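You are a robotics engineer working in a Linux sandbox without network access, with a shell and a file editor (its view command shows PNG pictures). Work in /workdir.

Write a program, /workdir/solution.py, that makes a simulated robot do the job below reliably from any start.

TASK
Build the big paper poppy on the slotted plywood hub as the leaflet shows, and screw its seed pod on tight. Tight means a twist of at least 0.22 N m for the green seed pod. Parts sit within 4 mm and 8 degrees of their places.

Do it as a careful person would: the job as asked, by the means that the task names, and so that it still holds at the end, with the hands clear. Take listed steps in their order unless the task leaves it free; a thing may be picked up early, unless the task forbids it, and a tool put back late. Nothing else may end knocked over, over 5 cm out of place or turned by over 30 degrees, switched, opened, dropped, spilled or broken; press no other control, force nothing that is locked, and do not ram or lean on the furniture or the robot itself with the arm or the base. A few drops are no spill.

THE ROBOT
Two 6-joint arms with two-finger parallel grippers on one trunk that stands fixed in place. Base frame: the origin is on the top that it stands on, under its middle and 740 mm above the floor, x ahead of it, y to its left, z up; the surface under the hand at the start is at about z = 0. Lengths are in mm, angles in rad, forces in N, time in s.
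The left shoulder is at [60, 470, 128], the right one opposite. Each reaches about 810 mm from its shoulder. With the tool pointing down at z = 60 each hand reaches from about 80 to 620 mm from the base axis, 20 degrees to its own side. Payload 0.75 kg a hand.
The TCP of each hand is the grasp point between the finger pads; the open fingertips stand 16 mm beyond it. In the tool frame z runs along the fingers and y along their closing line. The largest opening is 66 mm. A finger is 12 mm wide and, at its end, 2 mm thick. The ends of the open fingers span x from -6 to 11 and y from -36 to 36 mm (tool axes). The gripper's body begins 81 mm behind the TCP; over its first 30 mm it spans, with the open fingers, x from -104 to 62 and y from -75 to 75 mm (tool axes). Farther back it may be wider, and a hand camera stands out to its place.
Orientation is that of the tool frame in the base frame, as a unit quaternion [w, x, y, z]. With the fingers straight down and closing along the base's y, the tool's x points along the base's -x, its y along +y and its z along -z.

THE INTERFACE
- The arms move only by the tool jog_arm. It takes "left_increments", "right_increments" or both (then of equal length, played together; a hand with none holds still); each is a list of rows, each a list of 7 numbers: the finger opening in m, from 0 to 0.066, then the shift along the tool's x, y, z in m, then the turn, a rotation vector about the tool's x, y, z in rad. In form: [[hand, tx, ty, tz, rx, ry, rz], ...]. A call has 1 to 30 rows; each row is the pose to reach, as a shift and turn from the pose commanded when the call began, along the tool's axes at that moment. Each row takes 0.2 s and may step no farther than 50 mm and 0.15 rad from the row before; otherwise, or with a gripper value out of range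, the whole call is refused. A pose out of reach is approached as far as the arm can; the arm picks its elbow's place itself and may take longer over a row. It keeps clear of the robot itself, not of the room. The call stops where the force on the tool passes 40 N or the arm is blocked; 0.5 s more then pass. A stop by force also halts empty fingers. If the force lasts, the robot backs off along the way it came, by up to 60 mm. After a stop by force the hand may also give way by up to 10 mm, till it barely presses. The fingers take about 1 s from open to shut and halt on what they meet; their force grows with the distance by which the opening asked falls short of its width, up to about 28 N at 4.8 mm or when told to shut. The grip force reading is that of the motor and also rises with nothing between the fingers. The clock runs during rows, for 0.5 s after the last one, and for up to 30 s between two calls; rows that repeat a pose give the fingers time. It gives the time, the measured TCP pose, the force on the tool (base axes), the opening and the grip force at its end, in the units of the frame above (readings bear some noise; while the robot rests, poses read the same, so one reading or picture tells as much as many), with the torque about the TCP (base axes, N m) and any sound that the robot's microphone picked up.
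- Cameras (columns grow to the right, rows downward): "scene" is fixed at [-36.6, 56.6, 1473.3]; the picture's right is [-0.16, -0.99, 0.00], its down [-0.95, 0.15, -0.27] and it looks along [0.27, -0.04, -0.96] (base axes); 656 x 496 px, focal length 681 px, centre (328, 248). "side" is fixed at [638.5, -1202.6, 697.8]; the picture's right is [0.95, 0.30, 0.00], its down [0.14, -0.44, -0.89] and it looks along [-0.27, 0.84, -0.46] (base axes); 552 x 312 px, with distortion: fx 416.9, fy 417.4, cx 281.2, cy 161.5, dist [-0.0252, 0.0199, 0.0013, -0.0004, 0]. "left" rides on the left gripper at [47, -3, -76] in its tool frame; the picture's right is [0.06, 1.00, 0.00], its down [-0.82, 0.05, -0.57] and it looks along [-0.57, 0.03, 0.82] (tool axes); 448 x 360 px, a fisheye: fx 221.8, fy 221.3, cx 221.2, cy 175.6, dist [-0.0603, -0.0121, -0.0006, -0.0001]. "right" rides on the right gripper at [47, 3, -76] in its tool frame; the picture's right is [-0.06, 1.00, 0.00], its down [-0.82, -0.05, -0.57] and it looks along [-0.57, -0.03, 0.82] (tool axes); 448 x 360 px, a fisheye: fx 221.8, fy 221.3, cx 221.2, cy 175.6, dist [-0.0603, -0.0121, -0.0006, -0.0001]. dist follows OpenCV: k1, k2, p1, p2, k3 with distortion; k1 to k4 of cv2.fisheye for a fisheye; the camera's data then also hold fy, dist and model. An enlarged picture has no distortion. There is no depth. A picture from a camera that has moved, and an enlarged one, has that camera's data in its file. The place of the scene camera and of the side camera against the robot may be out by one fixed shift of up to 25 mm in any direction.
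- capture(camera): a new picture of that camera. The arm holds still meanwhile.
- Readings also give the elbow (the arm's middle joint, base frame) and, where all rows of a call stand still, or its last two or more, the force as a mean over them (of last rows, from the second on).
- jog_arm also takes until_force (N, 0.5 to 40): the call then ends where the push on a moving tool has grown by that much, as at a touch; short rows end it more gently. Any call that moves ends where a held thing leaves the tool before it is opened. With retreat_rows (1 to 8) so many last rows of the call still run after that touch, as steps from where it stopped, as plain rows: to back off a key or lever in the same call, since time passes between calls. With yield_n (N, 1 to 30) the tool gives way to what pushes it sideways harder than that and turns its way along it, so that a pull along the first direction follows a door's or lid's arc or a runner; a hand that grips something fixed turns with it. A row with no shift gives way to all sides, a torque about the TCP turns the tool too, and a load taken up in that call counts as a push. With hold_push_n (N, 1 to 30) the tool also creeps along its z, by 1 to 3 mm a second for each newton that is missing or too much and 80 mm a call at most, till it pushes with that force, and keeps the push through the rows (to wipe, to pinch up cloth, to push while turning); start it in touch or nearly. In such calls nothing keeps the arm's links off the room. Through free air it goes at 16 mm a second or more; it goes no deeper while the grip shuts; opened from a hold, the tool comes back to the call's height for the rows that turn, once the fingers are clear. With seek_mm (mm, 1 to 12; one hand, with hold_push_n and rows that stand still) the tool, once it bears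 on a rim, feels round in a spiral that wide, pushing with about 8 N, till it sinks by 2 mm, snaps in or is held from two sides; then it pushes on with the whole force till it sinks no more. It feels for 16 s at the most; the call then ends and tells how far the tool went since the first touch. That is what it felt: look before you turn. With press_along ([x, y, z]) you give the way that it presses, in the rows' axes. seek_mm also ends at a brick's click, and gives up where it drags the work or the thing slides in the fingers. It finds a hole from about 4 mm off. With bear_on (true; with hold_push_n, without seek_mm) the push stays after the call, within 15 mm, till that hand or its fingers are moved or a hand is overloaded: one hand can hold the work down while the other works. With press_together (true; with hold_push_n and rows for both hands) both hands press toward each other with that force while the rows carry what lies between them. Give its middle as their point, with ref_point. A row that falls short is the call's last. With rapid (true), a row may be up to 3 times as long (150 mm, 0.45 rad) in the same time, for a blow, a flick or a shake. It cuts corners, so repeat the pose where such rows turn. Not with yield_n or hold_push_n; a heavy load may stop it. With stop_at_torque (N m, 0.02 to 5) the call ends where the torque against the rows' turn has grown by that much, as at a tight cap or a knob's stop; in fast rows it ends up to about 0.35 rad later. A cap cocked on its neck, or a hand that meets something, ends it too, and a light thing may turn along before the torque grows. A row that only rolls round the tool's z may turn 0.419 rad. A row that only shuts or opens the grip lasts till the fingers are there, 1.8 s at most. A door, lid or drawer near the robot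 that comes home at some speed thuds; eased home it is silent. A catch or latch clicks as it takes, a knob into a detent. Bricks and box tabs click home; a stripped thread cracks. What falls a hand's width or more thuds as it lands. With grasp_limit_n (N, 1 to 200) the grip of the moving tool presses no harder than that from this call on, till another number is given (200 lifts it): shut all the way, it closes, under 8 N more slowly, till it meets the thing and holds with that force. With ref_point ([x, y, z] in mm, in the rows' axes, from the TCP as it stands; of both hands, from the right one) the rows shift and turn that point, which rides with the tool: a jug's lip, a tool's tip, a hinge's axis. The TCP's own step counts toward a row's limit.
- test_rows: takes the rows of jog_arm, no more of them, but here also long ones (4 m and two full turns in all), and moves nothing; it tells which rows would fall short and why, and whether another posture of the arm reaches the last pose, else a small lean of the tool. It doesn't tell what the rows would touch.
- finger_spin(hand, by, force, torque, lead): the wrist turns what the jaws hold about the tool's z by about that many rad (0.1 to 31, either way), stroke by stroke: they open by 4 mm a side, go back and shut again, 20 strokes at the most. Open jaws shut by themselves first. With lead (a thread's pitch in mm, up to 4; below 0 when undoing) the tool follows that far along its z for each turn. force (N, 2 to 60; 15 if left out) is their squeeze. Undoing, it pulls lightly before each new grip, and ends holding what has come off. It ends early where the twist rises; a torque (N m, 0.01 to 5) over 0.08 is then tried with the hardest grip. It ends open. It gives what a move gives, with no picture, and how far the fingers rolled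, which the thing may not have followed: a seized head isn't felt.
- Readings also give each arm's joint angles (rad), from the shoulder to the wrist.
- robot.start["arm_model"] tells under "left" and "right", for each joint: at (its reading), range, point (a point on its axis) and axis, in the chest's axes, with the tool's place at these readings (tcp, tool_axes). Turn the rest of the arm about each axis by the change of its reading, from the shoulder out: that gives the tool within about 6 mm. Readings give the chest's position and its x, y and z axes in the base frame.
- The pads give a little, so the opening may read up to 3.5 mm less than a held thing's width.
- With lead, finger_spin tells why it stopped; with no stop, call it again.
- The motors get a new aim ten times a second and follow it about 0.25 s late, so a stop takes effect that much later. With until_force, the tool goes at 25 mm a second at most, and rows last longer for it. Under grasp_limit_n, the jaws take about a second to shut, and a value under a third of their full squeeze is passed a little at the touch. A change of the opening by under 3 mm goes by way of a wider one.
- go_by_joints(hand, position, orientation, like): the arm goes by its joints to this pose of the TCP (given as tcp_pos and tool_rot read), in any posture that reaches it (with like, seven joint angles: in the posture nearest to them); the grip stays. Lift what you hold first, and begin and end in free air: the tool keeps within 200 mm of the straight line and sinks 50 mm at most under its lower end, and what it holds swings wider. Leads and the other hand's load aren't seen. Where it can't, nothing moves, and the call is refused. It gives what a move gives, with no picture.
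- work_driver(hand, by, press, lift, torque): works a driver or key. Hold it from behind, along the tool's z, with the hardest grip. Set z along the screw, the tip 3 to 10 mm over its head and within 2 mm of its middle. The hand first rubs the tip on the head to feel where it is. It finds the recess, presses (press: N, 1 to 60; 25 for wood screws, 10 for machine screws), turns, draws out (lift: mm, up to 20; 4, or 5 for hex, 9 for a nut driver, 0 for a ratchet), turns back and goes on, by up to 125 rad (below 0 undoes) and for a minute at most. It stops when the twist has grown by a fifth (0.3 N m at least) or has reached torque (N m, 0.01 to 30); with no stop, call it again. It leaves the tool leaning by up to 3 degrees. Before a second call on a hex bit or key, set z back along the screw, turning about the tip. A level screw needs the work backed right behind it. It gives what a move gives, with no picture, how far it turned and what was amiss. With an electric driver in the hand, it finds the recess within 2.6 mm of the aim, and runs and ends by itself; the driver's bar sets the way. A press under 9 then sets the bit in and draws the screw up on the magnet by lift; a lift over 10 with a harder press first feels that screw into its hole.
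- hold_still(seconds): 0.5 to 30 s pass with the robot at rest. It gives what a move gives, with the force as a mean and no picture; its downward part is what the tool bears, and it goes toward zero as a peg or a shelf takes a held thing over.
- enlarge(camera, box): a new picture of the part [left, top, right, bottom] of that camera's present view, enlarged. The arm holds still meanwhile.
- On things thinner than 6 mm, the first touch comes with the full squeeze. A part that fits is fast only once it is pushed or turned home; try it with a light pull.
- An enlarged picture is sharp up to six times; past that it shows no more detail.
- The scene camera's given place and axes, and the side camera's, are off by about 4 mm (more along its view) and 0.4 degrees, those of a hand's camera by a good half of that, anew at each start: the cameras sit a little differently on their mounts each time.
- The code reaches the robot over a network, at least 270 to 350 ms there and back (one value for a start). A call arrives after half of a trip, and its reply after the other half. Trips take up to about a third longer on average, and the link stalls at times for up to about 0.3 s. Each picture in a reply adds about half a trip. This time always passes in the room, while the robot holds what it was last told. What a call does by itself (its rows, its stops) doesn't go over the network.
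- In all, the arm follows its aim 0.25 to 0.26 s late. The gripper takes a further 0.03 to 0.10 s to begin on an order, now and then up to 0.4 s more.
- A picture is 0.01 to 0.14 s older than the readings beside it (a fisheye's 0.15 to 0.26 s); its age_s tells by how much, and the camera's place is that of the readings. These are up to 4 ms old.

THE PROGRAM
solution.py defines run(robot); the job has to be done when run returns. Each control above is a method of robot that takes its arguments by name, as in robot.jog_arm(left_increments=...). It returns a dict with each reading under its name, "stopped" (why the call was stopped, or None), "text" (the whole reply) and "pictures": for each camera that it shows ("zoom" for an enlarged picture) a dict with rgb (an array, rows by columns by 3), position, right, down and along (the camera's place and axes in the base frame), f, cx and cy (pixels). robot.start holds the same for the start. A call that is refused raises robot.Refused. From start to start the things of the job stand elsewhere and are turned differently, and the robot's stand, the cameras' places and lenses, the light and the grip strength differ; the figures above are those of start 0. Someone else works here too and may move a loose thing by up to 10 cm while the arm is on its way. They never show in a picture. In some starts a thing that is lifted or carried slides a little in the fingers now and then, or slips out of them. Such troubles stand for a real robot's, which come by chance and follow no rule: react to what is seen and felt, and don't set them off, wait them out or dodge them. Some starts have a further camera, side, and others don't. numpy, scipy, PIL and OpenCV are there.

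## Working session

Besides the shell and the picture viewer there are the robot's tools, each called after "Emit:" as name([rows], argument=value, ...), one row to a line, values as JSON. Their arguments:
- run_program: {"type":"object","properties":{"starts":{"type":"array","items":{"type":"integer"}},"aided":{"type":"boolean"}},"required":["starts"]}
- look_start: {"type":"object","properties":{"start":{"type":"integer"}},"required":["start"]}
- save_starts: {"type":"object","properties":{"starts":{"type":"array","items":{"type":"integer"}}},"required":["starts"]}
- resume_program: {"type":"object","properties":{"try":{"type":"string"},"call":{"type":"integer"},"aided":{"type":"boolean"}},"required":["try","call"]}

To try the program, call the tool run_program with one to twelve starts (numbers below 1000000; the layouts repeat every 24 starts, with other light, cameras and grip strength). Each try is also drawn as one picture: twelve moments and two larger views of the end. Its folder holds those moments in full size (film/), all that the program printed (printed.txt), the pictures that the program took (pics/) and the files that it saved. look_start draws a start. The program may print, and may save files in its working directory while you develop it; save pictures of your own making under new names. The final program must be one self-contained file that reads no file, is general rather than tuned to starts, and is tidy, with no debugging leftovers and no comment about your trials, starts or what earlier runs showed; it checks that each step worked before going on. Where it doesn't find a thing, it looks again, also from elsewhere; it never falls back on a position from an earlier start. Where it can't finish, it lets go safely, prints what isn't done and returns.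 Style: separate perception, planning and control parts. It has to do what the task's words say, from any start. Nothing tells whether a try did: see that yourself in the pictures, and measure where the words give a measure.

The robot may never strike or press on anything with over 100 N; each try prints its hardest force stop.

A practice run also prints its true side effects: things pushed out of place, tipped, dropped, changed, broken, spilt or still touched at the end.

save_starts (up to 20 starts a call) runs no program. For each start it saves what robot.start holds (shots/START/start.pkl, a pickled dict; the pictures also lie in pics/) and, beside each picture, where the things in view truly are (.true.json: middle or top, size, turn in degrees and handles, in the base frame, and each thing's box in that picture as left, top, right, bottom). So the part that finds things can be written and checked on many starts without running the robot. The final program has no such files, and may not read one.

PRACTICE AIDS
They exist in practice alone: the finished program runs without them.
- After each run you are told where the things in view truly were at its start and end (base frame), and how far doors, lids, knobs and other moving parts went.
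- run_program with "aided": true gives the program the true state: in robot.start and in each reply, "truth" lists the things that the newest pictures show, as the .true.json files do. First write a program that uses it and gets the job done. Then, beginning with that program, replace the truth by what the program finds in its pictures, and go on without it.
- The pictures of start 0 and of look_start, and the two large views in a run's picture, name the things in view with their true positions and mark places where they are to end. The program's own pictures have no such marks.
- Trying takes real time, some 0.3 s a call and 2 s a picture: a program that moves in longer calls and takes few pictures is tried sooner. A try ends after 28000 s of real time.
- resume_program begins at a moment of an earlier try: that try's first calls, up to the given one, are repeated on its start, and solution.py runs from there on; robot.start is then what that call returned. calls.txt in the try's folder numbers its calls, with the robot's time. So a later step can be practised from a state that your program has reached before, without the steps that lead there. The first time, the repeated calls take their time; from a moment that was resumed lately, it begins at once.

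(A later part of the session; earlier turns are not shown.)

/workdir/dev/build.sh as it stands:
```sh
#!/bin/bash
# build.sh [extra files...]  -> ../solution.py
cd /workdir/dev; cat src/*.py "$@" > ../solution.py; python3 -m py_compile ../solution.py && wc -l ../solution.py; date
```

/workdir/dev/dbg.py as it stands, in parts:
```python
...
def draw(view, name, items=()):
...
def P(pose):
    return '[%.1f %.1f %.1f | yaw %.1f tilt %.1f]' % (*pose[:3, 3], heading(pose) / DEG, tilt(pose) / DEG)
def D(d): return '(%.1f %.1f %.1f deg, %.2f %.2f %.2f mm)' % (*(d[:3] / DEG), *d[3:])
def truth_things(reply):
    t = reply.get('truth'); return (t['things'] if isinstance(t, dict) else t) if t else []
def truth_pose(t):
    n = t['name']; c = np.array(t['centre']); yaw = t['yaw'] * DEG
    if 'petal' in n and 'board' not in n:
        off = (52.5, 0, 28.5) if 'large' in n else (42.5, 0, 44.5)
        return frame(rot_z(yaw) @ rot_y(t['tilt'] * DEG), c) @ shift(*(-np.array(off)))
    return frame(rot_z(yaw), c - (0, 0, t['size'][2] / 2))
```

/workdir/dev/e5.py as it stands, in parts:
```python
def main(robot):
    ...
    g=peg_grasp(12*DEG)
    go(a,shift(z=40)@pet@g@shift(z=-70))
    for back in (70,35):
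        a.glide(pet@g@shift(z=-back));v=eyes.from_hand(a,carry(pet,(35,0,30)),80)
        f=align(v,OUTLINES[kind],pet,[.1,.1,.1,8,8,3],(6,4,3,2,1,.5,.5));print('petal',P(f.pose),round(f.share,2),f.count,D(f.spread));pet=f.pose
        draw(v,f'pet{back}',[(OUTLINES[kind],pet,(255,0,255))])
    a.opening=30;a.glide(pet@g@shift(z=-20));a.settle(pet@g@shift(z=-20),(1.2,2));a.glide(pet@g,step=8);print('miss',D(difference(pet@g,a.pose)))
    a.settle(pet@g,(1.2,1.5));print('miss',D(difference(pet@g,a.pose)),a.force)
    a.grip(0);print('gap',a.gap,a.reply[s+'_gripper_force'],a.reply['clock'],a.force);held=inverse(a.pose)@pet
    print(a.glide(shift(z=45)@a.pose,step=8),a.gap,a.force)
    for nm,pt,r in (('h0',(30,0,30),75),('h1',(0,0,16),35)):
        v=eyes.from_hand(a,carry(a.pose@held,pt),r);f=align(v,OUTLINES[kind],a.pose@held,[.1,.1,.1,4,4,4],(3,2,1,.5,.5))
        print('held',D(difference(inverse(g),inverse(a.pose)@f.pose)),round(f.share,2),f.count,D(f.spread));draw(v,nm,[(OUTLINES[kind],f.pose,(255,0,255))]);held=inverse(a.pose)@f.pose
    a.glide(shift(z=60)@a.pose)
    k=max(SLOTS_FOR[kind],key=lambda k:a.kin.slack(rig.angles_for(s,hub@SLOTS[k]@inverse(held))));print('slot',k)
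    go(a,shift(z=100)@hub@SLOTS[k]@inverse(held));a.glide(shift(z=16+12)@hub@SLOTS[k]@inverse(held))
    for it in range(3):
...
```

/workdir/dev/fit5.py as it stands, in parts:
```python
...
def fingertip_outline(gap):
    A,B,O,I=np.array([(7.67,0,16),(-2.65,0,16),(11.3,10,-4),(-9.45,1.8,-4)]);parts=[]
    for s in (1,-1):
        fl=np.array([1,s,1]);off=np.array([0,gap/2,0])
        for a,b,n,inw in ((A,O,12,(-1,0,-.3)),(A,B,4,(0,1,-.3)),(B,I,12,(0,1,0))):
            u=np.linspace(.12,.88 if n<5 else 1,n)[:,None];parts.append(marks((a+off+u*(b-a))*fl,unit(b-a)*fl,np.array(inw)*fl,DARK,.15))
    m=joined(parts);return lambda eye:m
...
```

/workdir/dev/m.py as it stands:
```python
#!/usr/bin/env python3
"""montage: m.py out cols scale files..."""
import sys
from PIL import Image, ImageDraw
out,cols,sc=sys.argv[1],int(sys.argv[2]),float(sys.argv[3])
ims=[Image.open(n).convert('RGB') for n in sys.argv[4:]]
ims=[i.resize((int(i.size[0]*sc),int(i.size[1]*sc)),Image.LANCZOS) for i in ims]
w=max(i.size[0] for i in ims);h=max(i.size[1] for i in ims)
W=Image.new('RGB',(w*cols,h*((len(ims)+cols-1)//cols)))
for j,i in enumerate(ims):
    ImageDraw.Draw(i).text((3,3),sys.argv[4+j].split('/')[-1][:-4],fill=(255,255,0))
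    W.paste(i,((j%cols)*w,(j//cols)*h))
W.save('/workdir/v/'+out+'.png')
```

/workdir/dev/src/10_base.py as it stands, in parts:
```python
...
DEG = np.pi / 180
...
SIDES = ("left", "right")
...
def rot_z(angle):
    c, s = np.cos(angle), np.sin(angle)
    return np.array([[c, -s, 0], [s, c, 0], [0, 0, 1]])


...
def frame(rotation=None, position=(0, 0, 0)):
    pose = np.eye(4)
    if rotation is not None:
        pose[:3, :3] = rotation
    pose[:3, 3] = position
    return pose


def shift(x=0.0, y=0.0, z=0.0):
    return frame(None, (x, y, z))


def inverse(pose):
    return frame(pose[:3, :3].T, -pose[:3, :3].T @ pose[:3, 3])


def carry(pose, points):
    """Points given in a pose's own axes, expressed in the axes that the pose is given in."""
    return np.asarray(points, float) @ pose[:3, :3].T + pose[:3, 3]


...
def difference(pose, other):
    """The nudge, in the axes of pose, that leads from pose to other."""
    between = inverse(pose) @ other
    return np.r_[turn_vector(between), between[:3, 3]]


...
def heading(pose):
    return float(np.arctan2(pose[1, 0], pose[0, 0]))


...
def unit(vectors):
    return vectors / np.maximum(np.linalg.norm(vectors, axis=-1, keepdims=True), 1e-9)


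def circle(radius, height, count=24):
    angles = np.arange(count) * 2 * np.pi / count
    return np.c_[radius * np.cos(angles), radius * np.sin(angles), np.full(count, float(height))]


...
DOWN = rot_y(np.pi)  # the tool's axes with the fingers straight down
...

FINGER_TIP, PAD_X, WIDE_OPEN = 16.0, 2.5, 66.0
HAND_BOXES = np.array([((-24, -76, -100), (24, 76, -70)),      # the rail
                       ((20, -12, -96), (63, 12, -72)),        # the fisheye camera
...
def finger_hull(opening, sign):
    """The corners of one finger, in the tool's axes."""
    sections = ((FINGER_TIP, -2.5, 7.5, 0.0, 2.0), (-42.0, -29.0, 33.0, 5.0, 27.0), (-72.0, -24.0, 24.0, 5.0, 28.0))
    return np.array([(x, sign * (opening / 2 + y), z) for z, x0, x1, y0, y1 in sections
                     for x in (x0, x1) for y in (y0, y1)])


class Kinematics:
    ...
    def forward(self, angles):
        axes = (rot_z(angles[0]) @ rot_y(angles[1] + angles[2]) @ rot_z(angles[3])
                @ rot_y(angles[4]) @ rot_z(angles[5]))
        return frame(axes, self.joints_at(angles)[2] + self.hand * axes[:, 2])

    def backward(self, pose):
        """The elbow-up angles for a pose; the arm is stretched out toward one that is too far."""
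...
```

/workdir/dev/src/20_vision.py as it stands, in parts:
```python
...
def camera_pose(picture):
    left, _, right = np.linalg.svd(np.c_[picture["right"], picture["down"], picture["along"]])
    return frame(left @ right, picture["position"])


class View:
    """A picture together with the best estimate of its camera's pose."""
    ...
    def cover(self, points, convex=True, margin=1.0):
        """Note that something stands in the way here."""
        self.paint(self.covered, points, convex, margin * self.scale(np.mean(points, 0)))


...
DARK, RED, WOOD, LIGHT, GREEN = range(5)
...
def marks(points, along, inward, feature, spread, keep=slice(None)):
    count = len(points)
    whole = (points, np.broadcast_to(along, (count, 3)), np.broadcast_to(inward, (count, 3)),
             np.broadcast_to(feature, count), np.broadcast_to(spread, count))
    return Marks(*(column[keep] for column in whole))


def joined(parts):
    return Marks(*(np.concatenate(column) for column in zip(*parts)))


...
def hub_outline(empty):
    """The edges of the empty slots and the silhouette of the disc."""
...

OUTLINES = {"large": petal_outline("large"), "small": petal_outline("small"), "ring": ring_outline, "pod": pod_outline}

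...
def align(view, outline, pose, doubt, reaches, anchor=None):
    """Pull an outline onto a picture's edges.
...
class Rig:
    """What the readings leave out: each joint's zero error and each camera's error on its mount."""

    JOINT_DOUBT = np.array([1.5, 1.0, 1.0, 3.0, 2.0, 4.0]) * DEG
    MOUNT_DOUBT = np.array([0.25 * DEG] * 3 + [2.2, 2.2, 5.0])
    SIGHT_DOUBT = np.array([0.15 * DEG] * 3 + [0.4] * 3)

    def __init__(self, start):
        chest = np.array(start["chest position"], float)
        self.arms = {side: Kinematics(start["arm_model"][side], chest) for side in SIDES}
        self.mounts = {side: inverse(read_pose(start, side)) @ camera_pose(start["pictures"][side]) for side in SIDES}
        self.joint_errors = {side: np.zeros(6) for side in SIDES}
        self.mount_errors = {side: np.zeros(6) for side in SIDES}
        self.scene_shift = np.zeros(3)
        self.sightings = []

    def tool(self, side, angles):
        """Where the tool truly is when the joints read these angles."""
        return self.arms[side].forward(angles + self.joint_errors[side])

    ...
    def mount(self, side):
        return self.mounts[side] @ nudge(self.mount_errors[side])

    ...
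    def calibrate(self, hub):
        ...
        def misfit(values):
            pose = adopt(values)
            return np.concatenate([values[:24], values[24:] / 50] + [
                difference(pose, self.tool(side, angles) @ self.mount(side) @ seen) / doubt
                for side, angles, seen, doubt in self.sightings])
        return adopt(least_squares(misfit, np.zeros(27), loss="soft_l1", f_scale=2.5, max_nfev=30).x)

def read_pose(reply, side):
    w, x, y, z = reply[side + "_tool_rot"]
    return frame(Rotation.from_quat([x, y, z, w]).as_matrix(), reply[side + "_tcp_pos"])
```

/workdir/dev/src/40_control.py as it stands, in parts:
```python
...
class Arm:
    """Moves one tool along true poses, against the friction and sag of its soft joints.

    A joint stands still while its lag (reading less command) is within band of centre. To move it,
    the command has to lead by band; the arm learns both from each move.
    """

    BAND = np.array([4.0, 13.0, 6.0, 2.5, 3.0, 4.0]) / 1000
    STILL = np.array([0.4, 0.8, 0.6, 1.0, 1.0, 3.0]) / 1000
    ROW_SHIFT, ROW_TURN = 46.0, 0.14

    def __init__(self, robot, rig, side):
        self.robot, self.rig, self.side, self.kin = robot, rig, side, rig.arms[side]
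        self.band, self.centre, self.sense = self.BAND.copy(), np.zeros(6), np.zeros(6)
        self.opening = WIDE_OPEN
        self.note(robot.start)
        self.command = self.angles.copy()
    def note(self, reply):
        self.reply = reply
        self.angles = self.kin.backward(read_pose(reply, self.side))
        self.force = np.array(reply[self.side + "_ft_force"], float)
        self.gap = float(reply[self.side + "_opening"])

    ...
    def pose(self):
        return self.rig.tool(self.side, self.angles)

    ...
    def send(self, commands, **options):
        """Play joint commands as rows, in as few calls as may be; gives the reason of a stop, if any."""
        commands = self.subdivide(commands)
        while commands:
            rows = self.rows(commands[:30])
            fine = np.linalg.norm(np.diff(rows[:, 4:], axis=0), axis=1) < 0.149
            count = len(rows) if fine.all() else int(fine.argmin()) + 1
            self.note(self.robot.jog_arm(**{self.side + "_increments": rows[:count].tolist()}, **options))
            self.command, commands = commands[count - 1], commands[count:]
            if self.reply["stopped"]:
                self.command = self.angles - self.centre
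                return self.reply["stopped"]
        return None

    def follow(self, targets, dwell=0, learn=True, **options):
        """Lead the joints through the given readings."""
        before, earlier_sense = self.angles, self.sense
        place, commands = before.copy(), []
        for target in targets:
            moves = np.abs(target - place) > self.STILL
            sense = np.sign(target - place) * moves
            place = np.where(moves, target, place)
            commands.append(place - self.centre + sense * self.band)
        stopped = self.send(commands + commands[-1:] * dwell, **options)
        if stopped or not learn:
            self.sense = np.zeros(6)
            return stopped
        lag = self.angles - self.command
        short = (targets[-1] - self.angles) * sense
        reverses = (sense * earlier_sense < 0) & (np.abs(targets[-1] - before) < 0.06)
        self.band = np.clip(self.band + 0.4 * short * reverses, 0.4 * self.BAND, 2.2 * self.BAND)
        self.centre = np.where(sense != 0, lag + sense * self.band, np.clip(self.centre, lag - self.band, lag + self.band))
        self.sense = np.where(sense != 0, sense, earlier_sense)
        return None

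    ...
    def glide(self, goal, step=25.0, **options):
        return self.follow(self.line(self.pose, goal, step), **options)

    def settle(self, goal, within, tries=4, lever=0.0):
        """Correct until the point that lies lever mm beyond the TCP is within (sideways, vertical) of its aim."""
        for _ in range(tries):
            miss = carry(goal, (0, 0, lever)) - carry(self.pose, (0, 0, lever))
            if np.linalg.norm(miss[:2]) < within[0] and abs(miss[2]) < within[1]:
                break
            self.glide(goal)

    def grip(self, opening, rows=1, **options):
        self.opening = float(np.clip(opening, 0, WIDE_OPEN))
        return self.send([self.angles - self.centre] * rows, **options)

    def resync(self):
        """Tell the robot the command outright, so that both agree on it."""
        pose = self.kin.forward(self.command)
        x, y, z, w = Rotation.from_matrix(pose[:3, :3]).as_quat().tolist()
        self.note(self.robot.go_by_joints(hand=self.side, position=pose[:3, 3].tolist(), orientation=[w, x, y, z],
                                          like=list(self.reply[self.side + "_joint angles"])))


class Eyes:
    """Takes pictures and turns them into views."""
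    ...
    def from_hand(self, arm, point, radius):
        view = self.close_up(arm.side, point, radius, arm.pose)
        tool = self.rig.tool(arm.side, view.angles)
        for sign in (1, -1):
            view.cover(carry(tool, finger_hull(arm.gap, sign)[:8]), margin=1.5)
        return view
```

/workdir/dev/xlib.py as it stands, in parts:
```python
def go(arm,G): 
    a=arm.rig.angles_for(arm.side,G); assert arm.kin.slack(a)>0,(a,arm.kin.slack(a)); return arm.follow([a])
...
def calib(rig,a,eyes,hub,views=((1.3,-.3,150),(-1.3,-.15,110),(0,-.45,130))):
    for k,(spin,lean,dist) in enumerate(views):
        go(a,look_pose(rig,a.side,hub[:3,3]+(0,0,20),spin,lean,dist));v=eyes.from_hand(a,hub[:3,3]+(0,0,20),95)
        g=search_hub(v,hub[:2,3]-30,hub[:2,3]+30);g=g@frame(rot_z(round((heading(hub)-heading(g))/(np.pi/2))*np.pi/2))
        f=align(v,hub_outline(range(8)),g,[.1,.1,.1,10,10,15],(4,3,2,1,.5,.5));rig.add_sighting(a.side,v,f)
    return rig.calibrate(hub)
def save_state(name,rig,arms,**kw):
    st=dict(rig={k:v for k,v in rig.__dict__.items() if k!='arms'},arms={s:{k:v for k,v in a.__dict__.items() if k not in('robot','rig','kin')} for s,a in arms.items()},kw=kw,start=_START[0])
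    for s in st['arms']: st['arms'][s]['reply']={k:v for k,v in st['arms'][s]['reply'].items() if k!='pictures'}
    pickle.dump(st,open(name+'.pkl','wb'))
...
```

Emit:
run_program(starts=[4,6], aided=true)

```text
start 4: the program ran to its end; ended at 148 s after 120 calls; force stops 0; side effects: none; picture: runs/014_start4/film.png
truly, at the start (base frame, mm): slotted plywood hub middle [347.0, 2.0, 30.0], turned -90.0 degrees; large red petal middle [285.0, 305.0, 20.0], turned 57.0 degrees; large red petal middle [586.0, 476.0, 8.0], turned 143.0 degrees; large red petal middle [163.0, -14.0, 8.0], turned -36.0 degrees; large red petal middle [493.0, 217.0, 18.0], turned -167.0 degrees; small orange petal middle [446.0, -159.0, 12.0], turned -52.0 degrees; small orange petal middle [474.0, -35.0, 9.0], turned -180.0 degrees; small orange petal middle [294.0, -371.0, 11.0], turned 30.0 degrees; small orange petal middle [466.0, -433.0, 9.0], turned 144.0 degrees; black stamen ring middle [511.0, 69.0, 6.0], turned -162.0 degrees; green seed pod middle [221.0, -214.0, 15.0], turned -157.0 degrees; small petal board middle [354.0, -254.0, 14.0], turned -90.0 degrees; large petal board middle [408.0, 253.0, 14.0], turned -88.0 degrees; leaflet middle [704.0, -14.0, 133.0], turned -93.0 degrees
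truly, at the end (base frame, mm): slotted plywood hub middle [347.0, 2.0, 30.0], turned -90.0 degrees; large red petal middle [285.0, 305.0, 20.0], turned 57.0 degrees; large red petal middle [586.0, 476.0, 8.0], turned 143.0 degrees; large red petal middle [163.0, -14.0, 8.0], turned -36.0 degrees; large red petal middle [493.0, 217.0, 18.0], turned -167.0 degrees; small orange petal middle [446.0, -159.0, 12.0], turned -52.0 degrees; small orange petal middle [474.0, -35.0, 9.0], turned -180.0 degrees; small orange petal middle [294.0, -371.0, 11.0], turned 30.0 degrees; small orange petal middle [466.0, -433.0, 9.0], turned 144.0 degrees; black stamen ring middle [511.0, 69.0, 6.0], turned -162.0 degrees; green seed pod middle [221.0, -214.0, 15.0], turned -157.0 degrees; small petal board middle [354.0, -254.0, 14.0], turned -90.0 degrees; large petal board middle [408.0, 253.0, 14.0], turned -88.0 degrees; leaflet middle [704.0, -14.0, 133.0], turned -93.0 degrees

start 6: the program ran to its end; ended at 143 s after 120 calls; force stops 0; side effects: none; picture: runs/014_start6/film.png
truly, at the start (base frame, mm): slotted plywood hub middle [407.0, -68.0, 30.0], turned -77.0 degrees; large red petal middle [301.0, 495.0, 8.0], turned -46.0 degrees; large red petal middle [570.0, 367.0, 8.0], turned -87.0 degrees; large red petal middle [252.0, 237.0, 36.0], turned 92.0 degrees; large red petal middle [449.0, 156.0, 18.0], turned 89.0 degrees; small orange petal middle [287.0, -243.0, 53.0], turned -96.0 degrees; small orange petal middle [124.0, -236.0, 9.0], turned -93.0 degrees; small orange petal middle [326.0, -399.0, 9.0], turned 177.0 degrees; small orange petal middle [490.0, -292.0, 9.0], turned -62.0 degrees; black stamen ring middle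 [165.0, 1.0, 6.0], turned -81.0 degrees; green seed pod middle [263.0, -101.0, 15.0], turned -55.0 degrees; large petal board middle [337.0, 258.0, 14.0], turned -88.0 degrees; small petal board middle [354.0, -268.0, 14.0], turned -96.0 degrees; leaflet middle [646.0, 45.0, 133.0], turned -90.0 degrees
truly, at the end (base frame, mm): slotted plywood hub middle [407.0, -68.0, 30.0], turned -77.0 degrees; large red petal middle [301.0, 495.0, 8.0], turned -46.0 degrees; large red petal middle [570.0, 367.0, 8.0], turned -87.0 degrees; large red petal middle [252.0, 237.0, 36.0], turned 92.0 degrees; large red petal middle [449.0, 156.0, 18.0], turned 89.0 degrees; small orange petal middle [287.0, -243.0, 53.0], turned -96.0 degrees; small orange petal middle [124.0, -236.0, 9.0], turned -93.0 degrees; small orange petal middle [326.0, -399.0, 9.0], turned 177.0 degrees; small orange petal middle [490.0, -292.0, 9.0], turned -62.0 degrees; black stamen ring middle [165.0, 1.0, 6.0], turned -81.0 degrees; green seed pod middle [263.0, -101.0, 15.0], turned -55.0 degrees; small petal board middle [354.0, -268.0, 14.0], turned -96.0 degrees; large petal board middle [337.0, 258.0, 14.0], turned -88.0 degrees; leaflet middle [646.0, 45.0, 133.0], turned -90.0 degrees
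```

```bash
cd /workdir; python3 - <<'EOF'
import pickle,numpy as np
np.set_printoptions(precision=1,suppress=True,linewidth=200)
for r in ('runs/014_start6','runs/014_start4'):
  L=pickle.load(open(r+'/log.pkl','rb'));C=np.array([l[1][-1] for l in L]);Q=np.array([l[2] for l in L]);A=np.array([l[5] for l in L]);print((A-Q).std(0)*1000,(A-Q).mean(0)*1000)
for i,l in enumerate(L):
    if i<36 or 66<i<86: print(l[0].ljust(5),'dq',(Q[i]-Q[i-1])*1000 if i else '','lag',(Q[i]-C[i])*1000)
EOF
```

```text
[0.7 0.9 1.3 1.1 1.3 1.1] [-0.1 -0.4  0.3 -0.4 -0.7  1. ]
[0.8 0.9 1.2 1.  1.4 1. ] [-0.1 -0.7  1.1 -0.4 -1.2  0.9]
stair dq  lag [ 2.1  9.5  3.7 -0.5 -0.   5.1]
stair dq [ 0.  6.  0.  2.  0. -3.] lag [ 0.6 12.5  1.7  0.5 -1.2  0.6]
stair dq [0. 1. 4. 0. 0. 0.] lag [-0.9 10.5  3.7 -0.5 -2.4 -0.9]
stair dq [1. 2. 2. 0. 4. 0.] lag [-1.4  9.5  3.7 -1.5  0.4 -2.4]
stair dq [ 0.  0.  5.  2. -4.  0.] lag [-2.9  6.5  6.7 -0.5 -4.8 -3.9]
stair dq [0. 7. 3. 2. 7. 0.] lag [-4.4 10.5  7.7  0.5  1.  -5.4]
stair dq [ 0.  0.  0.  0. -1.  2.] lag [-5.9  7.5  5.7 -0.5 -1.2 -4.9]
stair dq [2. 2. 4. 0. 0. 1.] lag [-5.4  6.5  7.7 -1.5 -2.4 -5.4]
stair dq [ 0.  3.  0.  1. -2.  0.] lag [-6.9  6.5  5.7 -1.5 -5.6 -6.9]
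stair dq [4. 6. 0. 2. 7. 2.] lag [-4.4  9.5  3.7 -0.5  0.2 -6.4]
stair dq [0. 1. 5. 0. 0. 2.] lag [-5.9  7.5  6.7 -1.5 -1.  -5.9]
stair dq [1. 0. 0. 2. 0. 2.] lag [-6.4  4.5  4.7 -0.5 -2.2 -5.4]
stair dq [2. 4. 2. 0. 5. 0.] lag [-2.5 12.4  9.3  0.8  4.3 -3.5]
stair dq [ 0.  0.  0.  0. -3.  0.] lag [-0.5 16.3 11.9  2.1  2.9 -1.5]
stair dq [ 0.  0. -2.  0. -2.  0.] lag [ 1.4 20.2 12.5  3.4  2.5  0.4]
stair dq [ 0.  0.  0. -5.  0.  0.] lag [ 3.4 24.1 15.1 -0.3  4.   2.4]
stair dq [ 0.  0. -5.  0.  0.  0.] lag [ 5.3 28.  12.7  1.   5.6  4.3]
stair dq [ 0.  0. -4. -2. -7.  0.] lag [ 7.3 31.9 11.3  0.3  0.1  6.3]
stair dq [-3. -2. -7.  0.  7. -4.] lag [ 6.2 33.8  6.9  1.6  8.7  4.2]
stair dq [ 0. -2.  0. -2. -5.  0.] lag [ 8.2 35.7  9.5  0.9  5.3  6.2]
stair dq [-4. -3.  0. -2. -4. -2.] lag [ 6.1 36.6 12.1  0.2  2.8  6.1]
stair dq [-2. -4. -5. -1. -2. -1.] lag [ 6.1 36.5  9.7  0.5  2.4  7.1]
stair dq [-1. -3. -3. -2.  2. -2.] lag [ 7.  37.4  9.3 -0.2  5.9  7. ]
stair dq [-4. -2. -7.  0.  0. -2.] lag [ 5.  39.3  4.9  1.1  7.5  7. ]
stair dq [ 0. -3.  0.  0. -5.  0.] lag [ 3.5 33.3  2.9  0.1  1.3  5.5]
stair dq [0. 0. 0. 0. 3. 0.] lag [ 2.  30.3  0.9 -0.9  3.1  4. ]
stair dq [ 0.  0.  7.  0. -5.  0.] lag [ 0.5 27.3  5.9 -1.9 -3.1  2.5]
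stair dq [0. 0. 1. 5. 0. 0.] lag [-1.  24.3  4.9  2.1 -4.3  1. ]
stair dq [ 0.  0.  2. -2.  4.  0.] lag [-2.5 21.3  4.9 -0.9 -1.5 -0.5]
stair dq [0. 0. 0. 2. 3. 0.] lag [-4.  18.3  2.9  0.1  0.3 -2. ]
stair dq [ 0.  0.  5.  2. -5.  0.] lag [-5.5 15.3  5.9  1.1 -5.9 -3.5]
stair dq [0. 0. 0. 2. 7. 0.] lag [-7.5 11.4  3.3  1.8 -0.5 -5.5]
stair dq [2. 0. 4. 0. 2. 0.] lag [-7.4  7.5  4.7  0.5 -0.  -7.4]
stair dq [3. 8. 0. 0. 5. 4.] lag [-6.4 11.6  2.1 -0.8  3.4 -5.4]
stair dq [2. 4. 0. 1. 2. 3.] lag [-6.3 11.7 -0.5 -1.1  3.9 -4.3]
stair dq [ 4.  2.  3.  2. -2.  2.] lag [-4.3  9.8 -0.1 -0.4  0.3 -4.3]
hold  dq [ 1.  0. -2.  0.  0.  0.] lag [-1.2 34.6  7.3  2.5  5.2  4.9]
hold  dq [0. 0. 0. 0. 0. 0.] lag [-1.2 34.6  7.3  2.5  5.2  4.9]
ramp  dq [  0.   3.   4.  -4. -14.  -1.] lag [ 6.3  8.4  1.3 -0.4 -1.5 -1.8]
ramp  dq [ 0. -7. 10.  2. -1.  3.] lag [ 4.2 37.6  1.2  1.6  0.1 -2.8]
ramp  dq [-1. -1.  0.  0.  3. -2.] lag [-4.1 14.5 17.1  6.2 -6.2  4.5]
hold  dq [ 0.  0. -1.  0.  4.  0.] lag [-4.1 14.5 16.1  6.2 -2.2  4.5]
hold  dq [1. 0. 0. 0. 0. 0.] lag [-3.1 14.5 16.1  6.2 -2.2  4.5]
ramp  dq [ 0.  1. 10. -5. -6. -1.] lag [ 3.4 15.  10.6  2.6 -5.8 -5.3]
ramp  dq [ -3.  -1. -17.   3.   4.   0.] lag [ 6.8 23.4 15.2 -2.2  3.9  0.3]
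ramp  dq [ 0.  0.  5.  4.  9. -2.] lag [-4.4 19.7 -0.2  1.3  1.4  2.6]
hold  dq [0. 0. 0. 0. 0. 0.] lag [-4.4 19.7 -0.2  1.3  1.4  2.6]
hold  dq [0. 0. 0. 0. 0. 0.] lag [-4.4 19.7 -0.2  1.3  1.4  2.6]
ramp  dq [ 0. -2.  2. -4.  1. -2.] lag [ 8.4 35.4  2.9 -1.1  8.2 -0. ]
ramp  dq [-2. -2.  0.  0. -1.  7.] lag [-3.2 22.5  6.7  1.   7.1 -3. ]
ramp  dq [ 0.  0. -4.  0. -4.  0.] lag [ 6.1 11.  15.  -3.2  3.3 -6.2]
hold  dq [ 0.  0.  0.  0. -2.  0.] lag [ 6.1 11.  15.  -3.2  1.3 -6.2]
hold  dq [0. 2. 0. 0. 0. 0.] lag [ 6.1 13.  15.  -3.2  1.3 -6.2]
ramp  dq [-2.  9.  5.  4.  2.  0.] lag [ 2.7  5.1  5.5  4.7 -1.2 -0.1]
ramp  dq [ 0.  3. -7. -2. -2. -2.] lag [-4.9 10.3 16.2 -1.5  2.8  2.4]
```

```bash
cd /workdir/dev
python3 - <<'EOF'
import re
p='src/10_base.py';s=open(p).read()
s=s.replace('''FINGER_TIP, PAD_X, WIDE_OPEN = 16.0, 2.5, 66.0
''','''FINGER_TIP, PAD_X, WIDE_OPEN = 16.0, 3.0, 66.0
''')
s=s.replace("sections = ((FINGER_TIP, -2.5, 7.5, 0.0, 2.0), (-42.0, -29.0, 33.0, 5.0, 27.0), (-72.0, -24.0, 24.0, 5.0, 28.0))",
"sections = ((FINGER_TIP, -2.0, 8.4, 0.0, 2.0), (-42.0, -24.0, 24.0, 5.0, 29.0), (-72.0, -24.0, 24.0, 5.0, 29.0))")
open(p,'w').write(s)
p='src/20_vision.py';s=open(p).read()
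s=s.replace('''OUTLINES = {''','''def fingertip_outline(opening):
    front, back, outer, inner = np.array([(8.4, 0, 16), (-1.9, 0, 16), (12.0, 10, -4), (-8.7, 1.8, -4)]) + (0, opening / 2, 0)
    parts = [marks((first + np.outer(np.linspace(0.12, 0.9, count), last - first)) * flip,
                   unit(last - first) * flip, np.multiply(inward, flip), DARK, 0.15)
             for first, last, count, inward in ((front, outer, 12, (-1, 0, -0.3)), (front, back, 4, (0, 1, -0.3)),
                                                (back, inner, 12, (0, 1, 0)))
             for flip in ((1, 1, 1), (1, -1, 1))]
    return lambda eye: joined(parts)


OUTLINES = {''')
s=s.replace('''    MOUNT_DOUBT = np.array([0.25 * DEG] * 3 + [2.2, 2.2, 5.0])
''','''    MOUNT_DOUBT = np.array([0.25 * DEG] * 3 + [2.2, 2.2, 4.0])
''')
s=s.replace('''        self.mounts = {side: inverse(read_pose(start, side)) @ camera_pose(start["pictures"][side]) for side in SIDES}
''','''        self.mounts = {side: inverse(self.arms[side].forward(read_angles(start, side))) @ camera_pose(start["pictures"][side])
                       for side in SIDES}
''')
s=s.replace('''        self.sightings = []

''','''        self.sightings, self.fingertips = [], {}
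        for side in SIDES:
            self.sight_fingertips(side, start["pictures"][side], start[side + "_opening"])

    def sight_fingertips(self, side, picture, opening):
        """Find a camera's error on its mount from where the fingertips are in its picture."""
        view = View(picture, self.mounts[side])
        fit = align(view, fingertip_outline(opening), np.eye(4), [0.2 * DEG] * 3 + [4, 3, 5], (8, 6, 4, 3, 2, 1, 0.5, 0.5))
        if fit.share > 0.8:
            self.fingertips[side] = inverse(view.pose) @ fit.pose
            self.mount_errors[side] = difference(self.mounts[side], inverse(self.fingertips[side]))

''')
s=s.replace('''                for side, angles, seen, doubt in self.sightings])''','''                for side, angles, seen, doubt in self.sightings] + [
                carry(self.mount(side) @ seen, (PAD_X, 0, FINGER_TIP)) / 0.7 - np.divide((PAD_X, 0, FINGER_TIP), 0.7)
                for side, seen in self.fingertips.items()])''')
s=s[:s.index('def read_pose')]+'''def read_angles(reply, side):
    """The six joint angles of an arm; the left one mirrors the right one."""
    angles = np.delete(np.array(reply[side + "_joint angles"], float), 2)
    return angles * (-1, 1, 1, -1, 1, -1) if side == "left" else angles
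'''
open(p,'w').write(s)
p='src/40_control.py';s=open(p).read()
s=s.replace("self.angles = self.kin.backward(read_pose(reply, self.side))","self.angles = read_angles(reply, self.side)")
s=s.replace("BAND = np.array([4.0, 13.0, 6.0, 2.5, 3.0, 4.0]) / 1000","BAND = np.array([5.0, 13.0, 5.5, 1.5, 2.5, 5.0]) / 1000")
s=s.replace("STILL = np.array([0.4, 0.8, 0.6, 1.0, 1.0, 3.0]) / 1000","STILL = np.array([0.8, 1.2, 1.2, 1.5, 1.5, 3.0]) / 1000")
s=s.replace('''        self.band = np.clip(self.band + 0.4 * short * reverses, 0.4 * self.BAND, 2.2 * self.BAND)
        self.centre = np.where(sense != 0, lag + sense * self.band, np.clip(self.centre, lag - self.band, lag + self.band))
''','''        self.band = np.clip(self.band + 0.2 * short * reverses, 0.6 * self.BAND, 1.6 * self.BAND)
        trust = np.clip(np.abs(targets[-1] - before)[:3].max() / 0.1, 0.4, 1.0)
        found = np.where(sense != 0, lag + sense * self.band, np.clip(self.centre, lag - self.band, lag + self.band))
        self.centre = self.centre + trust * (found - self.centre)
''')
open(p,'w').write(s)
EOF
cat > e7.py <<'EOF'
def tail(r):
    return ' / '.join(l for l in r['text'].split('\n') if not l.startswith(('left_','right_','chest','left j','right j')))[:420]
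def upright(rig,s,pt,tipz,spin=0):
    d=pt[:2]-rig.arms[s].shoulder[:2];return frame(rot_z(np.arctan2(d[1],d[0])+spin)@DOWN,(*pt[:2],tipz))@shift(-PAD_X,0,-16)
def main(robot):
    rig=Rig(robot.start);arms={s:Arm(robot,rig,s) for s in SIDES};eyes=Eyes(robot,rig)
    th=truth_things(robot.start);hub=truth_pose(th[0]);s='right';a=arms[s]
    T=pickle.load(open('/workdir/dev/truth.pkl','rb'));key=min(T,key=lambda n:np.linalg.norm(np.subtract(T[n][0]['centre'],th[0]['centre'])));th=T[key]
    for x in SIDES: arms[x].resync()
    go(arms['left'],frame(DOWN,[250,560,230]))
    hub=calib(rig,a,eyes,hub);print('hub',P(hub),D(rig.mount_errors[s]))
    for kind,tipz,op,top in (('ring',2.5,66,12),('pod',6,50,30)):
        p=truth_pose([t for t in th if kind in t['name']][0]);p=shift(*p[:3,3]);a.opening=op
        go(a,upright(rig,s,p[:3,3],110));a.glide(upright(rig,s,p[:3,3],55));v=eyes.from_hand(a,p[:3,3]+(0,0,8),45)
        f=align(v,OUTLINES[kind],p,[.01,.01,.001,8,8,1.5],(8,6,4,3,2,1,.5,.5));draw(v,kind+'0',[(OUTLINES[kind],f.pose,(255,0,255))]);print(kind,P(p),P(f.pose),round(f.share,2),f.count);p=f.pose
        a.settle(upright(rig,s,p[:3,3],top+8),(1.,2));G=upright(rig,s,p[:3,3],tipz);a.glide(G,step=8);a.settle(G,(2,1.2));print('miss',D(difference(G,a.pose)),a.force)
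        a.grip(0);print('gap',a.gap,a.reply[s+'_gripper_force']);held=inverse(a.pose)@p;a.glide(shift(z=95)@a.pose,step=15)
        go(a,upright(rig,s,hub[:3,3],100));a.glide(upright(rig,s,hub[:3,3],75))
        for it in range(2):
            v=eyes.from_hand(a,carry(a.pose@held,(0,0,8)),42);tool=rig.tool(s,v.angles);f=align(v,OUTLINES[kind],tool@held,[.04,.04,.001,2,2,2],(3,2,1,.5,.5));draw(v,kind+'1',[(OUTLINES[kind],f.pose,(255,0,255))])
            print('held',D(difference(held,inverse(tool)@f.pose)),round(f.share,2),f.count,D(f.spread));held=inverse(tool)@f.pose
            G=frame(rot_z(heading(a.pose@held)),hub[:3,3]+(0,0,64))@inverse(held);a.settle(G,(.7,2))
        print('at',P(a.pose@held))
        save_state('st'+kind,rig,arms,hub=hub,held=held)
        r=robot.jog_arm(**{s+'_increments':[[0,0,0,0,0,0,0]]*3},hold_push_n=6,seek_mm=3);a.note(r);a.command=a.angles-a.centre;print(tail(r));print('at',P(a.pose@held),a.force)
        draw(eyes.from_hand(a,carry(a.pose@held,(0,0,8)),60),kind+'2')
        if kind=='ring':
            a.grip(66,rows=4);a.glide(shift(z=90)@a.pose,step=15);a.resync();v=eyes.from_hand(a,hub[:3,3]+(0,0,30),80);draw(v,'ring3')
            v.cover(carry(hub,np.r_[circle(32,38),circle(32,60)]));hub=align(v,hub_outline(range(8)),hub,[.002,.002,.05,4,4,.5],(4,3,2,1,.5,.5)).pose;print('hub',P(hub))
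        else:
            for k in range(3):
                r=robot.finger_spin(hand=s,by=20,force=15,torque=0.3,lead=1.25);a.note(r);print(tail(r));print('at',P(a.pose@held),r[s+'_moment'])
                draw(eyes.from_hand(a,hub[:3,3]+(0,0,40),80),f'pod3{k}')
EOF
python3 - <<'EOF'
import json,pickle
T={}
for n in range(24):
    th=json.load(open(f'/workdir/shots/{n}/pics/000_scene.true.json'))['things'];T[n]=th
    print(n,len(th),end='; ')
pickle.dump(T,open('/workdir/dev/truth.pkl','wb'))
EOF
./build.sh dbg.py xlib.py e7.py
```

```text
0 14; 1 14; 2 14; 3 15; 4 14; 5 14; 6 14; 7 14; 8 14; 9 14; 10 14; 11 14; 12 14; 13 14; 14 14; 15 13; 16 14; 17 14; 18 14; 19 14; 20 14; 21 14; 22 14; 23 14; 873 ../solution.py
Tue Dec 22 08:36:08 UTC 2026
```

Emit:
run_program(starts=[1,6], aided=true)

```text
start 1: the program ran to its end; ended at 291 s after 56 calls; force stops 0; side effects: none; picture: runs/015_start1/film.png
truly, at the start (base frame, mm): slotted plywood hub middle [301.0, -71.0, 30.0], turned -94.0 degrees; large red petal middle [236.0, 356.0, 14.0], turned -69.0 degrees; large red petal middle [470.0, 410.0, 8.0], turned 18.0 degrees; large red petal middle [285.0, 194.0, 36.0], turned 90.0 degrees; large red petal middle [481.0, 105.0, 20.0], turned 151.0 degrees; small orange petal middle [229.0, -281.0, 15.0], turned -43.0 degrees; small orange petal middle [507.0, -54.0, 9.0], turned 113.0 degrees; small orange petal middle [285.0, -414.0, 53.0], turned -90.0 degrees; small orange petal middle [460.0, -476.0, 9.0], turned 41.0 degrees; black stamen ring middle [101.0, -31.0, 6.0], turned 11.0 degrees; green seed pod middle [140.0, -152.0, 15.0], turned -105.0 degrees; large petal board middle [371.0, 213.0, 14.0], turned -90.0 degrees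; small petal board middle [354.0, -304.0, 14.0], turned -90.0 degrees; leaflet middle [702.0, -70.0, 133.0], turned -91.0 degrees
truly, at the end (base frame, mm): slotted plywood hub middle [302.0, -68.0, 30.0], turned 46.0 degrees; large red petal middle [236.0, 356.0, 14.0], turned -69.0 degrees; large red petal middle [470.0, 410.0, 8.0], turned 18.0 degrees; large red petal middle [285.0, 194.0, 36.0], turned 90.0 degrees; large red petal middle [481.0, 105.0, 20.0], turned 151.0 degrees; small orange petal middle [229.0, -281.0, 15.0], turned -43.0 degrees; small orange petal middle [507.0, -54.0, 9.0], turned 113.0 degrees; small orange petal middle [285.0, -414.0, 53.0], turned -90.0 degrees; small orange petal middle [460.0, -476.0, 9.0], turned 41.0 degrees; black stamen ring middle [301.0, -68.0, 44.0], turned 155.0 degrees; green seed pod middle [302.0, -68.0, 69.0], turned 84.0 degrees; small petal board middle [354.0, -304.0, 14.0], turned -90.0 degrees; large petal board middle [371.0, 213.0, 14.0], turned -90.0 degrees; leaflet middle [702.0, -70.0, 133.0], turned -91.0 degrees
hub [299.8 -70.2 0.0 | yaw -94.5 tilt 0.0] (-0.1 0.0 0.0 deg, -1.05 0.07 2.09 mm)
ring [101.0 -31.0 0.0 | yaw 0.0 tilt 0.0] [99.8 -31.5 0.1 | yaw -0.0 tilt 0.9] 0.83 83
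miss (0.1 0.2 -0.1 deg, 1.53 0.15 -2.64 mm) [-0.4 -1.7  0.8]
gap 53.8 33.0
held (2.1 1.6 -0.0 deg, -1.21 1.02 0.31 mm) 0.75 81 (0.3 0.5 0.1 deg, 0.09 0.09 0.13 mm)
held (0.1 0.1 0.0 deg, -0.04 0.02 -0.05 mm) 0.74 80 (0.3 0.5 0.1 deg, 0.09 0.09 0.13 mm)
at [299.9 -70.3 63.4 | yaw -25.6 tilt 0.2]
clock: 63.2 / the right tool went since the first touch: [-0.8, -1.4, -0.5]
at [299.9 -69.7 38.3 | yaw -26.3 tilt 1.6] [-1.9 -5.1  6.6]
hub [299.9 -70.5 0.1 | yaw -94.3 tilt 0.1]
pod [140.0 -152.0 0.0 | yaw 0.0 tilt 0.0] [139.1 -152.4 1.2 | yaw -0.0 tilt 1.3] 0.95 72
miss (0.1 -0.2 -0.2 deg, -1.21 0.39 0.94 mm) [-0.3 -4.6  1. ]
gap 30.8 32.9
held (1.2 -0.2 -0.0 deg, -0.59 1.07 -1.62 mm) 0.83 38 (1.9 0.8 0.1 deg, 0.14 0.14 0.96 mm)
held (0.1 0.1 0.0 deg, 0.08 0.00 -0.08 mm) 0.89 41 (1.8 0.8 0.1 deg, 0.14 0.13 0.88 mm)
at [299.9 -70.2 62.9 | yaw -17.3 tilt 0.5]
clock: 105.9 / the right tool went since the first touch: [0.1, 0.9, -1.4]
at [302.4 -66.0 57.4 | yaw -16.4 tilt 1.4] [ 0.6  4.4 10.8]
clock: 161.0 / fingers rolled: 3.019 / strokes: 5 / stopped: the arm has no room for the strokes
at [302.0 -66.9 44.7 | yaw 175.1 tilt 4.8] [-0.02, 0.02, 0.03]
clock: 191.6 / fingers rolled: 0.0 / strokes: 0 / stopped: the grip shut on nothing
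at [302.7 -68.6 47.4 | yaw -6.0 tilt 0.7] [-0.1, 0.0, -0.01]
clock: 290.4 / fingers rolled: 14.94 / strokes: 7
at [300.0 -67.5 31.9 | yaw -166.8 tilt 3.8] [0.03, 0.0, 0.05]

start 6: the program ran to its end; ended at 296 s after 59 calls; force stops 0; side effects: none; picture: runs/015_start6/film.png
truly, at the start (base frame, mm): slotted plywood hub middle [407.0, -68.0, 30.0], turned -77.0 degrees; large red petal middle [301.0, 495.0, 8.0], turned -46.0 degrees; large red petal middle [570.0, 367.0, 8.0], turned -87.0 degrees; large red petal middle [252.0, 237.0, 36.0], turned 92.0 degrees; large red petal middle [449.0, 156.0, 18.0], turned 89.0 degrees; small orange petal middle [287.0, -243.0, 53.0], turned -96.0 degrees; small orange petal middle [124.0, -236.0, 9.0], turned -93.0 degrees; small orange petal middle [326.0, -399.0, 9.0], turned 177.0 degrees; small orange petal middle [490.0, -292.0, 9.0], turned -62.0 degrees; black stamen ring middle [165.0, 1.0, 6.0], turned -81.0 degrees; green seed pod middle [263.0, -101.0, 15.0], turned -55.0 degrees; large petal board middle [337.0, 258.0, 14.0], turned -88.0 degrees; small petal board middle [354.0, -268.0, 14.0], turned -96.0 degrees; leaflet middle [646.0, 45.0, 133.0], turned -90.0 degrees
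truly, at the end (base frame, mm): slotted plywood hub middle [397.0, -69.0, 30.0], turned -60.0 degrees; large red petal middle [301.0, 495.0, 8.0], turned -46.0 degrees; large red petal middle [570.0, 367.0, 8.0], turned -87.0 degrees; large red petal middle [252.0, 237.0, 36.0], turned 92.0 degrees; large red petal middle [449.0, 156.0, 18.0], turned 89.0 degrees; small orange petal middle [287.0, -243.0, 53.0], turned -96.0 degrees; small orange petal middle [124.0, -236.0, 9.0], turned -93.0 degrees; small orange petal middle [326.0, -399.0, 9.0], turned 177.0 degrees; small orange petal middle [490.0, -292.0, 9.0], turned -62.0 degrees; black stamen ring middle [396.0, -68.0, 44.0], turned -91.0 degrees; green seed pod middle [397.0, -69.0, 71.0], turned -160.0 degrees; small petal board middle [354.0, -268.0, 14.0], turned -96.0 degrees; leaflet middle [646.0, 45.0, 133.0], turned -90.0 degrees; large petal board middle [337.0, 258.0, 14.0], turned -88.0 degrees
hub [411.7 -72.2 0.0 | yaw -77.4 tilt 0.0] (-0.1 -0.0 -0.0 deg, 0.22 0.48 -0.97 mm)
ring [165.0 1.0 0.0 | yaw 0.0 tilt 0.0] [170.4 -1.5 0.5 | yaw -0.0 tilt 1.2] 0.88 89
miss (-0.3 -0.1 0.0 deg, -0.68 0.25 0.03 mm) [0.  0.1 2. ]
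gap 52.4 33.0
held (1.6 1.4 0.0 deg, -0.22 1.02 -1.00 mm) 0.77 83 (0.3 0.5 0.1 deg, 0.09 0.09 0.13 mm)
held (0.2 -0.1 -0.0 deg, 0.06 0.05 -0.11 mm) 0.78 84 (0.3 0.5 0.1 deg, 0.09 0.09 0.13 mm)
at [411.7 -71.6 64.5 | yaw -27.9 tilt 0.1]
clock: 58.5 / the right tool went since the first touch: [-1.1, -1.9, 0.0]
at [412.0 -72.0 38.2 | yaw -27.3 tilt 1.4] [-3.9 -5.9  5.3]
hub [411.3 -71.9 -0.0 | yaw -77.8 tilt 0.1]
pod [263.0 -101.0 0.0 | yaw 0.0 tilt 0.0] [267.3 -104.6 2.3 | yaw -0.0 tilt 1.2] 0.92 70
miss (-0.2 -0.2 0.1 deg, 0.42 -0.24 0.40 mm) [0.9 0.6 1.9]
gap 32.6 32.7
held (0.5 -3.5 -0.0 deg, 0.31 0.47 -3.54 mm) 0.42 21 (2.2 1.8 0.1 deg, 0.16 0.30 1.21 mm)
held (3.7 1.1 0.0 deg, 0.16 0.62 -2.14 mm) 0.83 40 (0.9 0.7 0.1 deg, 0.18 0.17 0.54 mm)
at [411.0 -72.4 65.2 | yaw -11.5 tilt 0.1]
clock: 104.3 / the right tool went since the first touch: [-2.1, -0.6, -0.6]
at [409.0 -72.3 57.0 | yaw -10.6 tilt 2.5] [0.6 2.7 6.2]
clock: 165.0 / fingers rolled: 5.76 / strokes: 8
at [404.6 -73.2 54.2 | yaw -160.7 tilt 10.5] [0.04, -0.01, 0.04]
clock: 226.2 / fingers rolled: 6.301 / strokes: 6
at [402.2 -69.5 59.1 | yaw -158.0 tilt 10.8] [0.06, -0.04, 0.05]
clock: 295.0 / fingers rolled: 2.304 / strokes: 4
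at [401.0 -71.3 51.7 | yaw 175.6 tilt 12.6] [0.02, 0.04, 0.03]
```

```bash
cd /workdir; r=runs/015_start1; q=runs/015_start6; python3 dev/m.py a 4 0.45 $r/ring0.jpg $r/ring1.jpg $r/ring3.jpg $r/pod0.jpg $r/pod1.jpg $r/pod2.jpg $r/pod30.jpg $r/pod32.jpg $q/pod1.jpg $q/pod2.jpg $q/pod30.jpg $q/pod32.jpg
```

```text
(no output)
```

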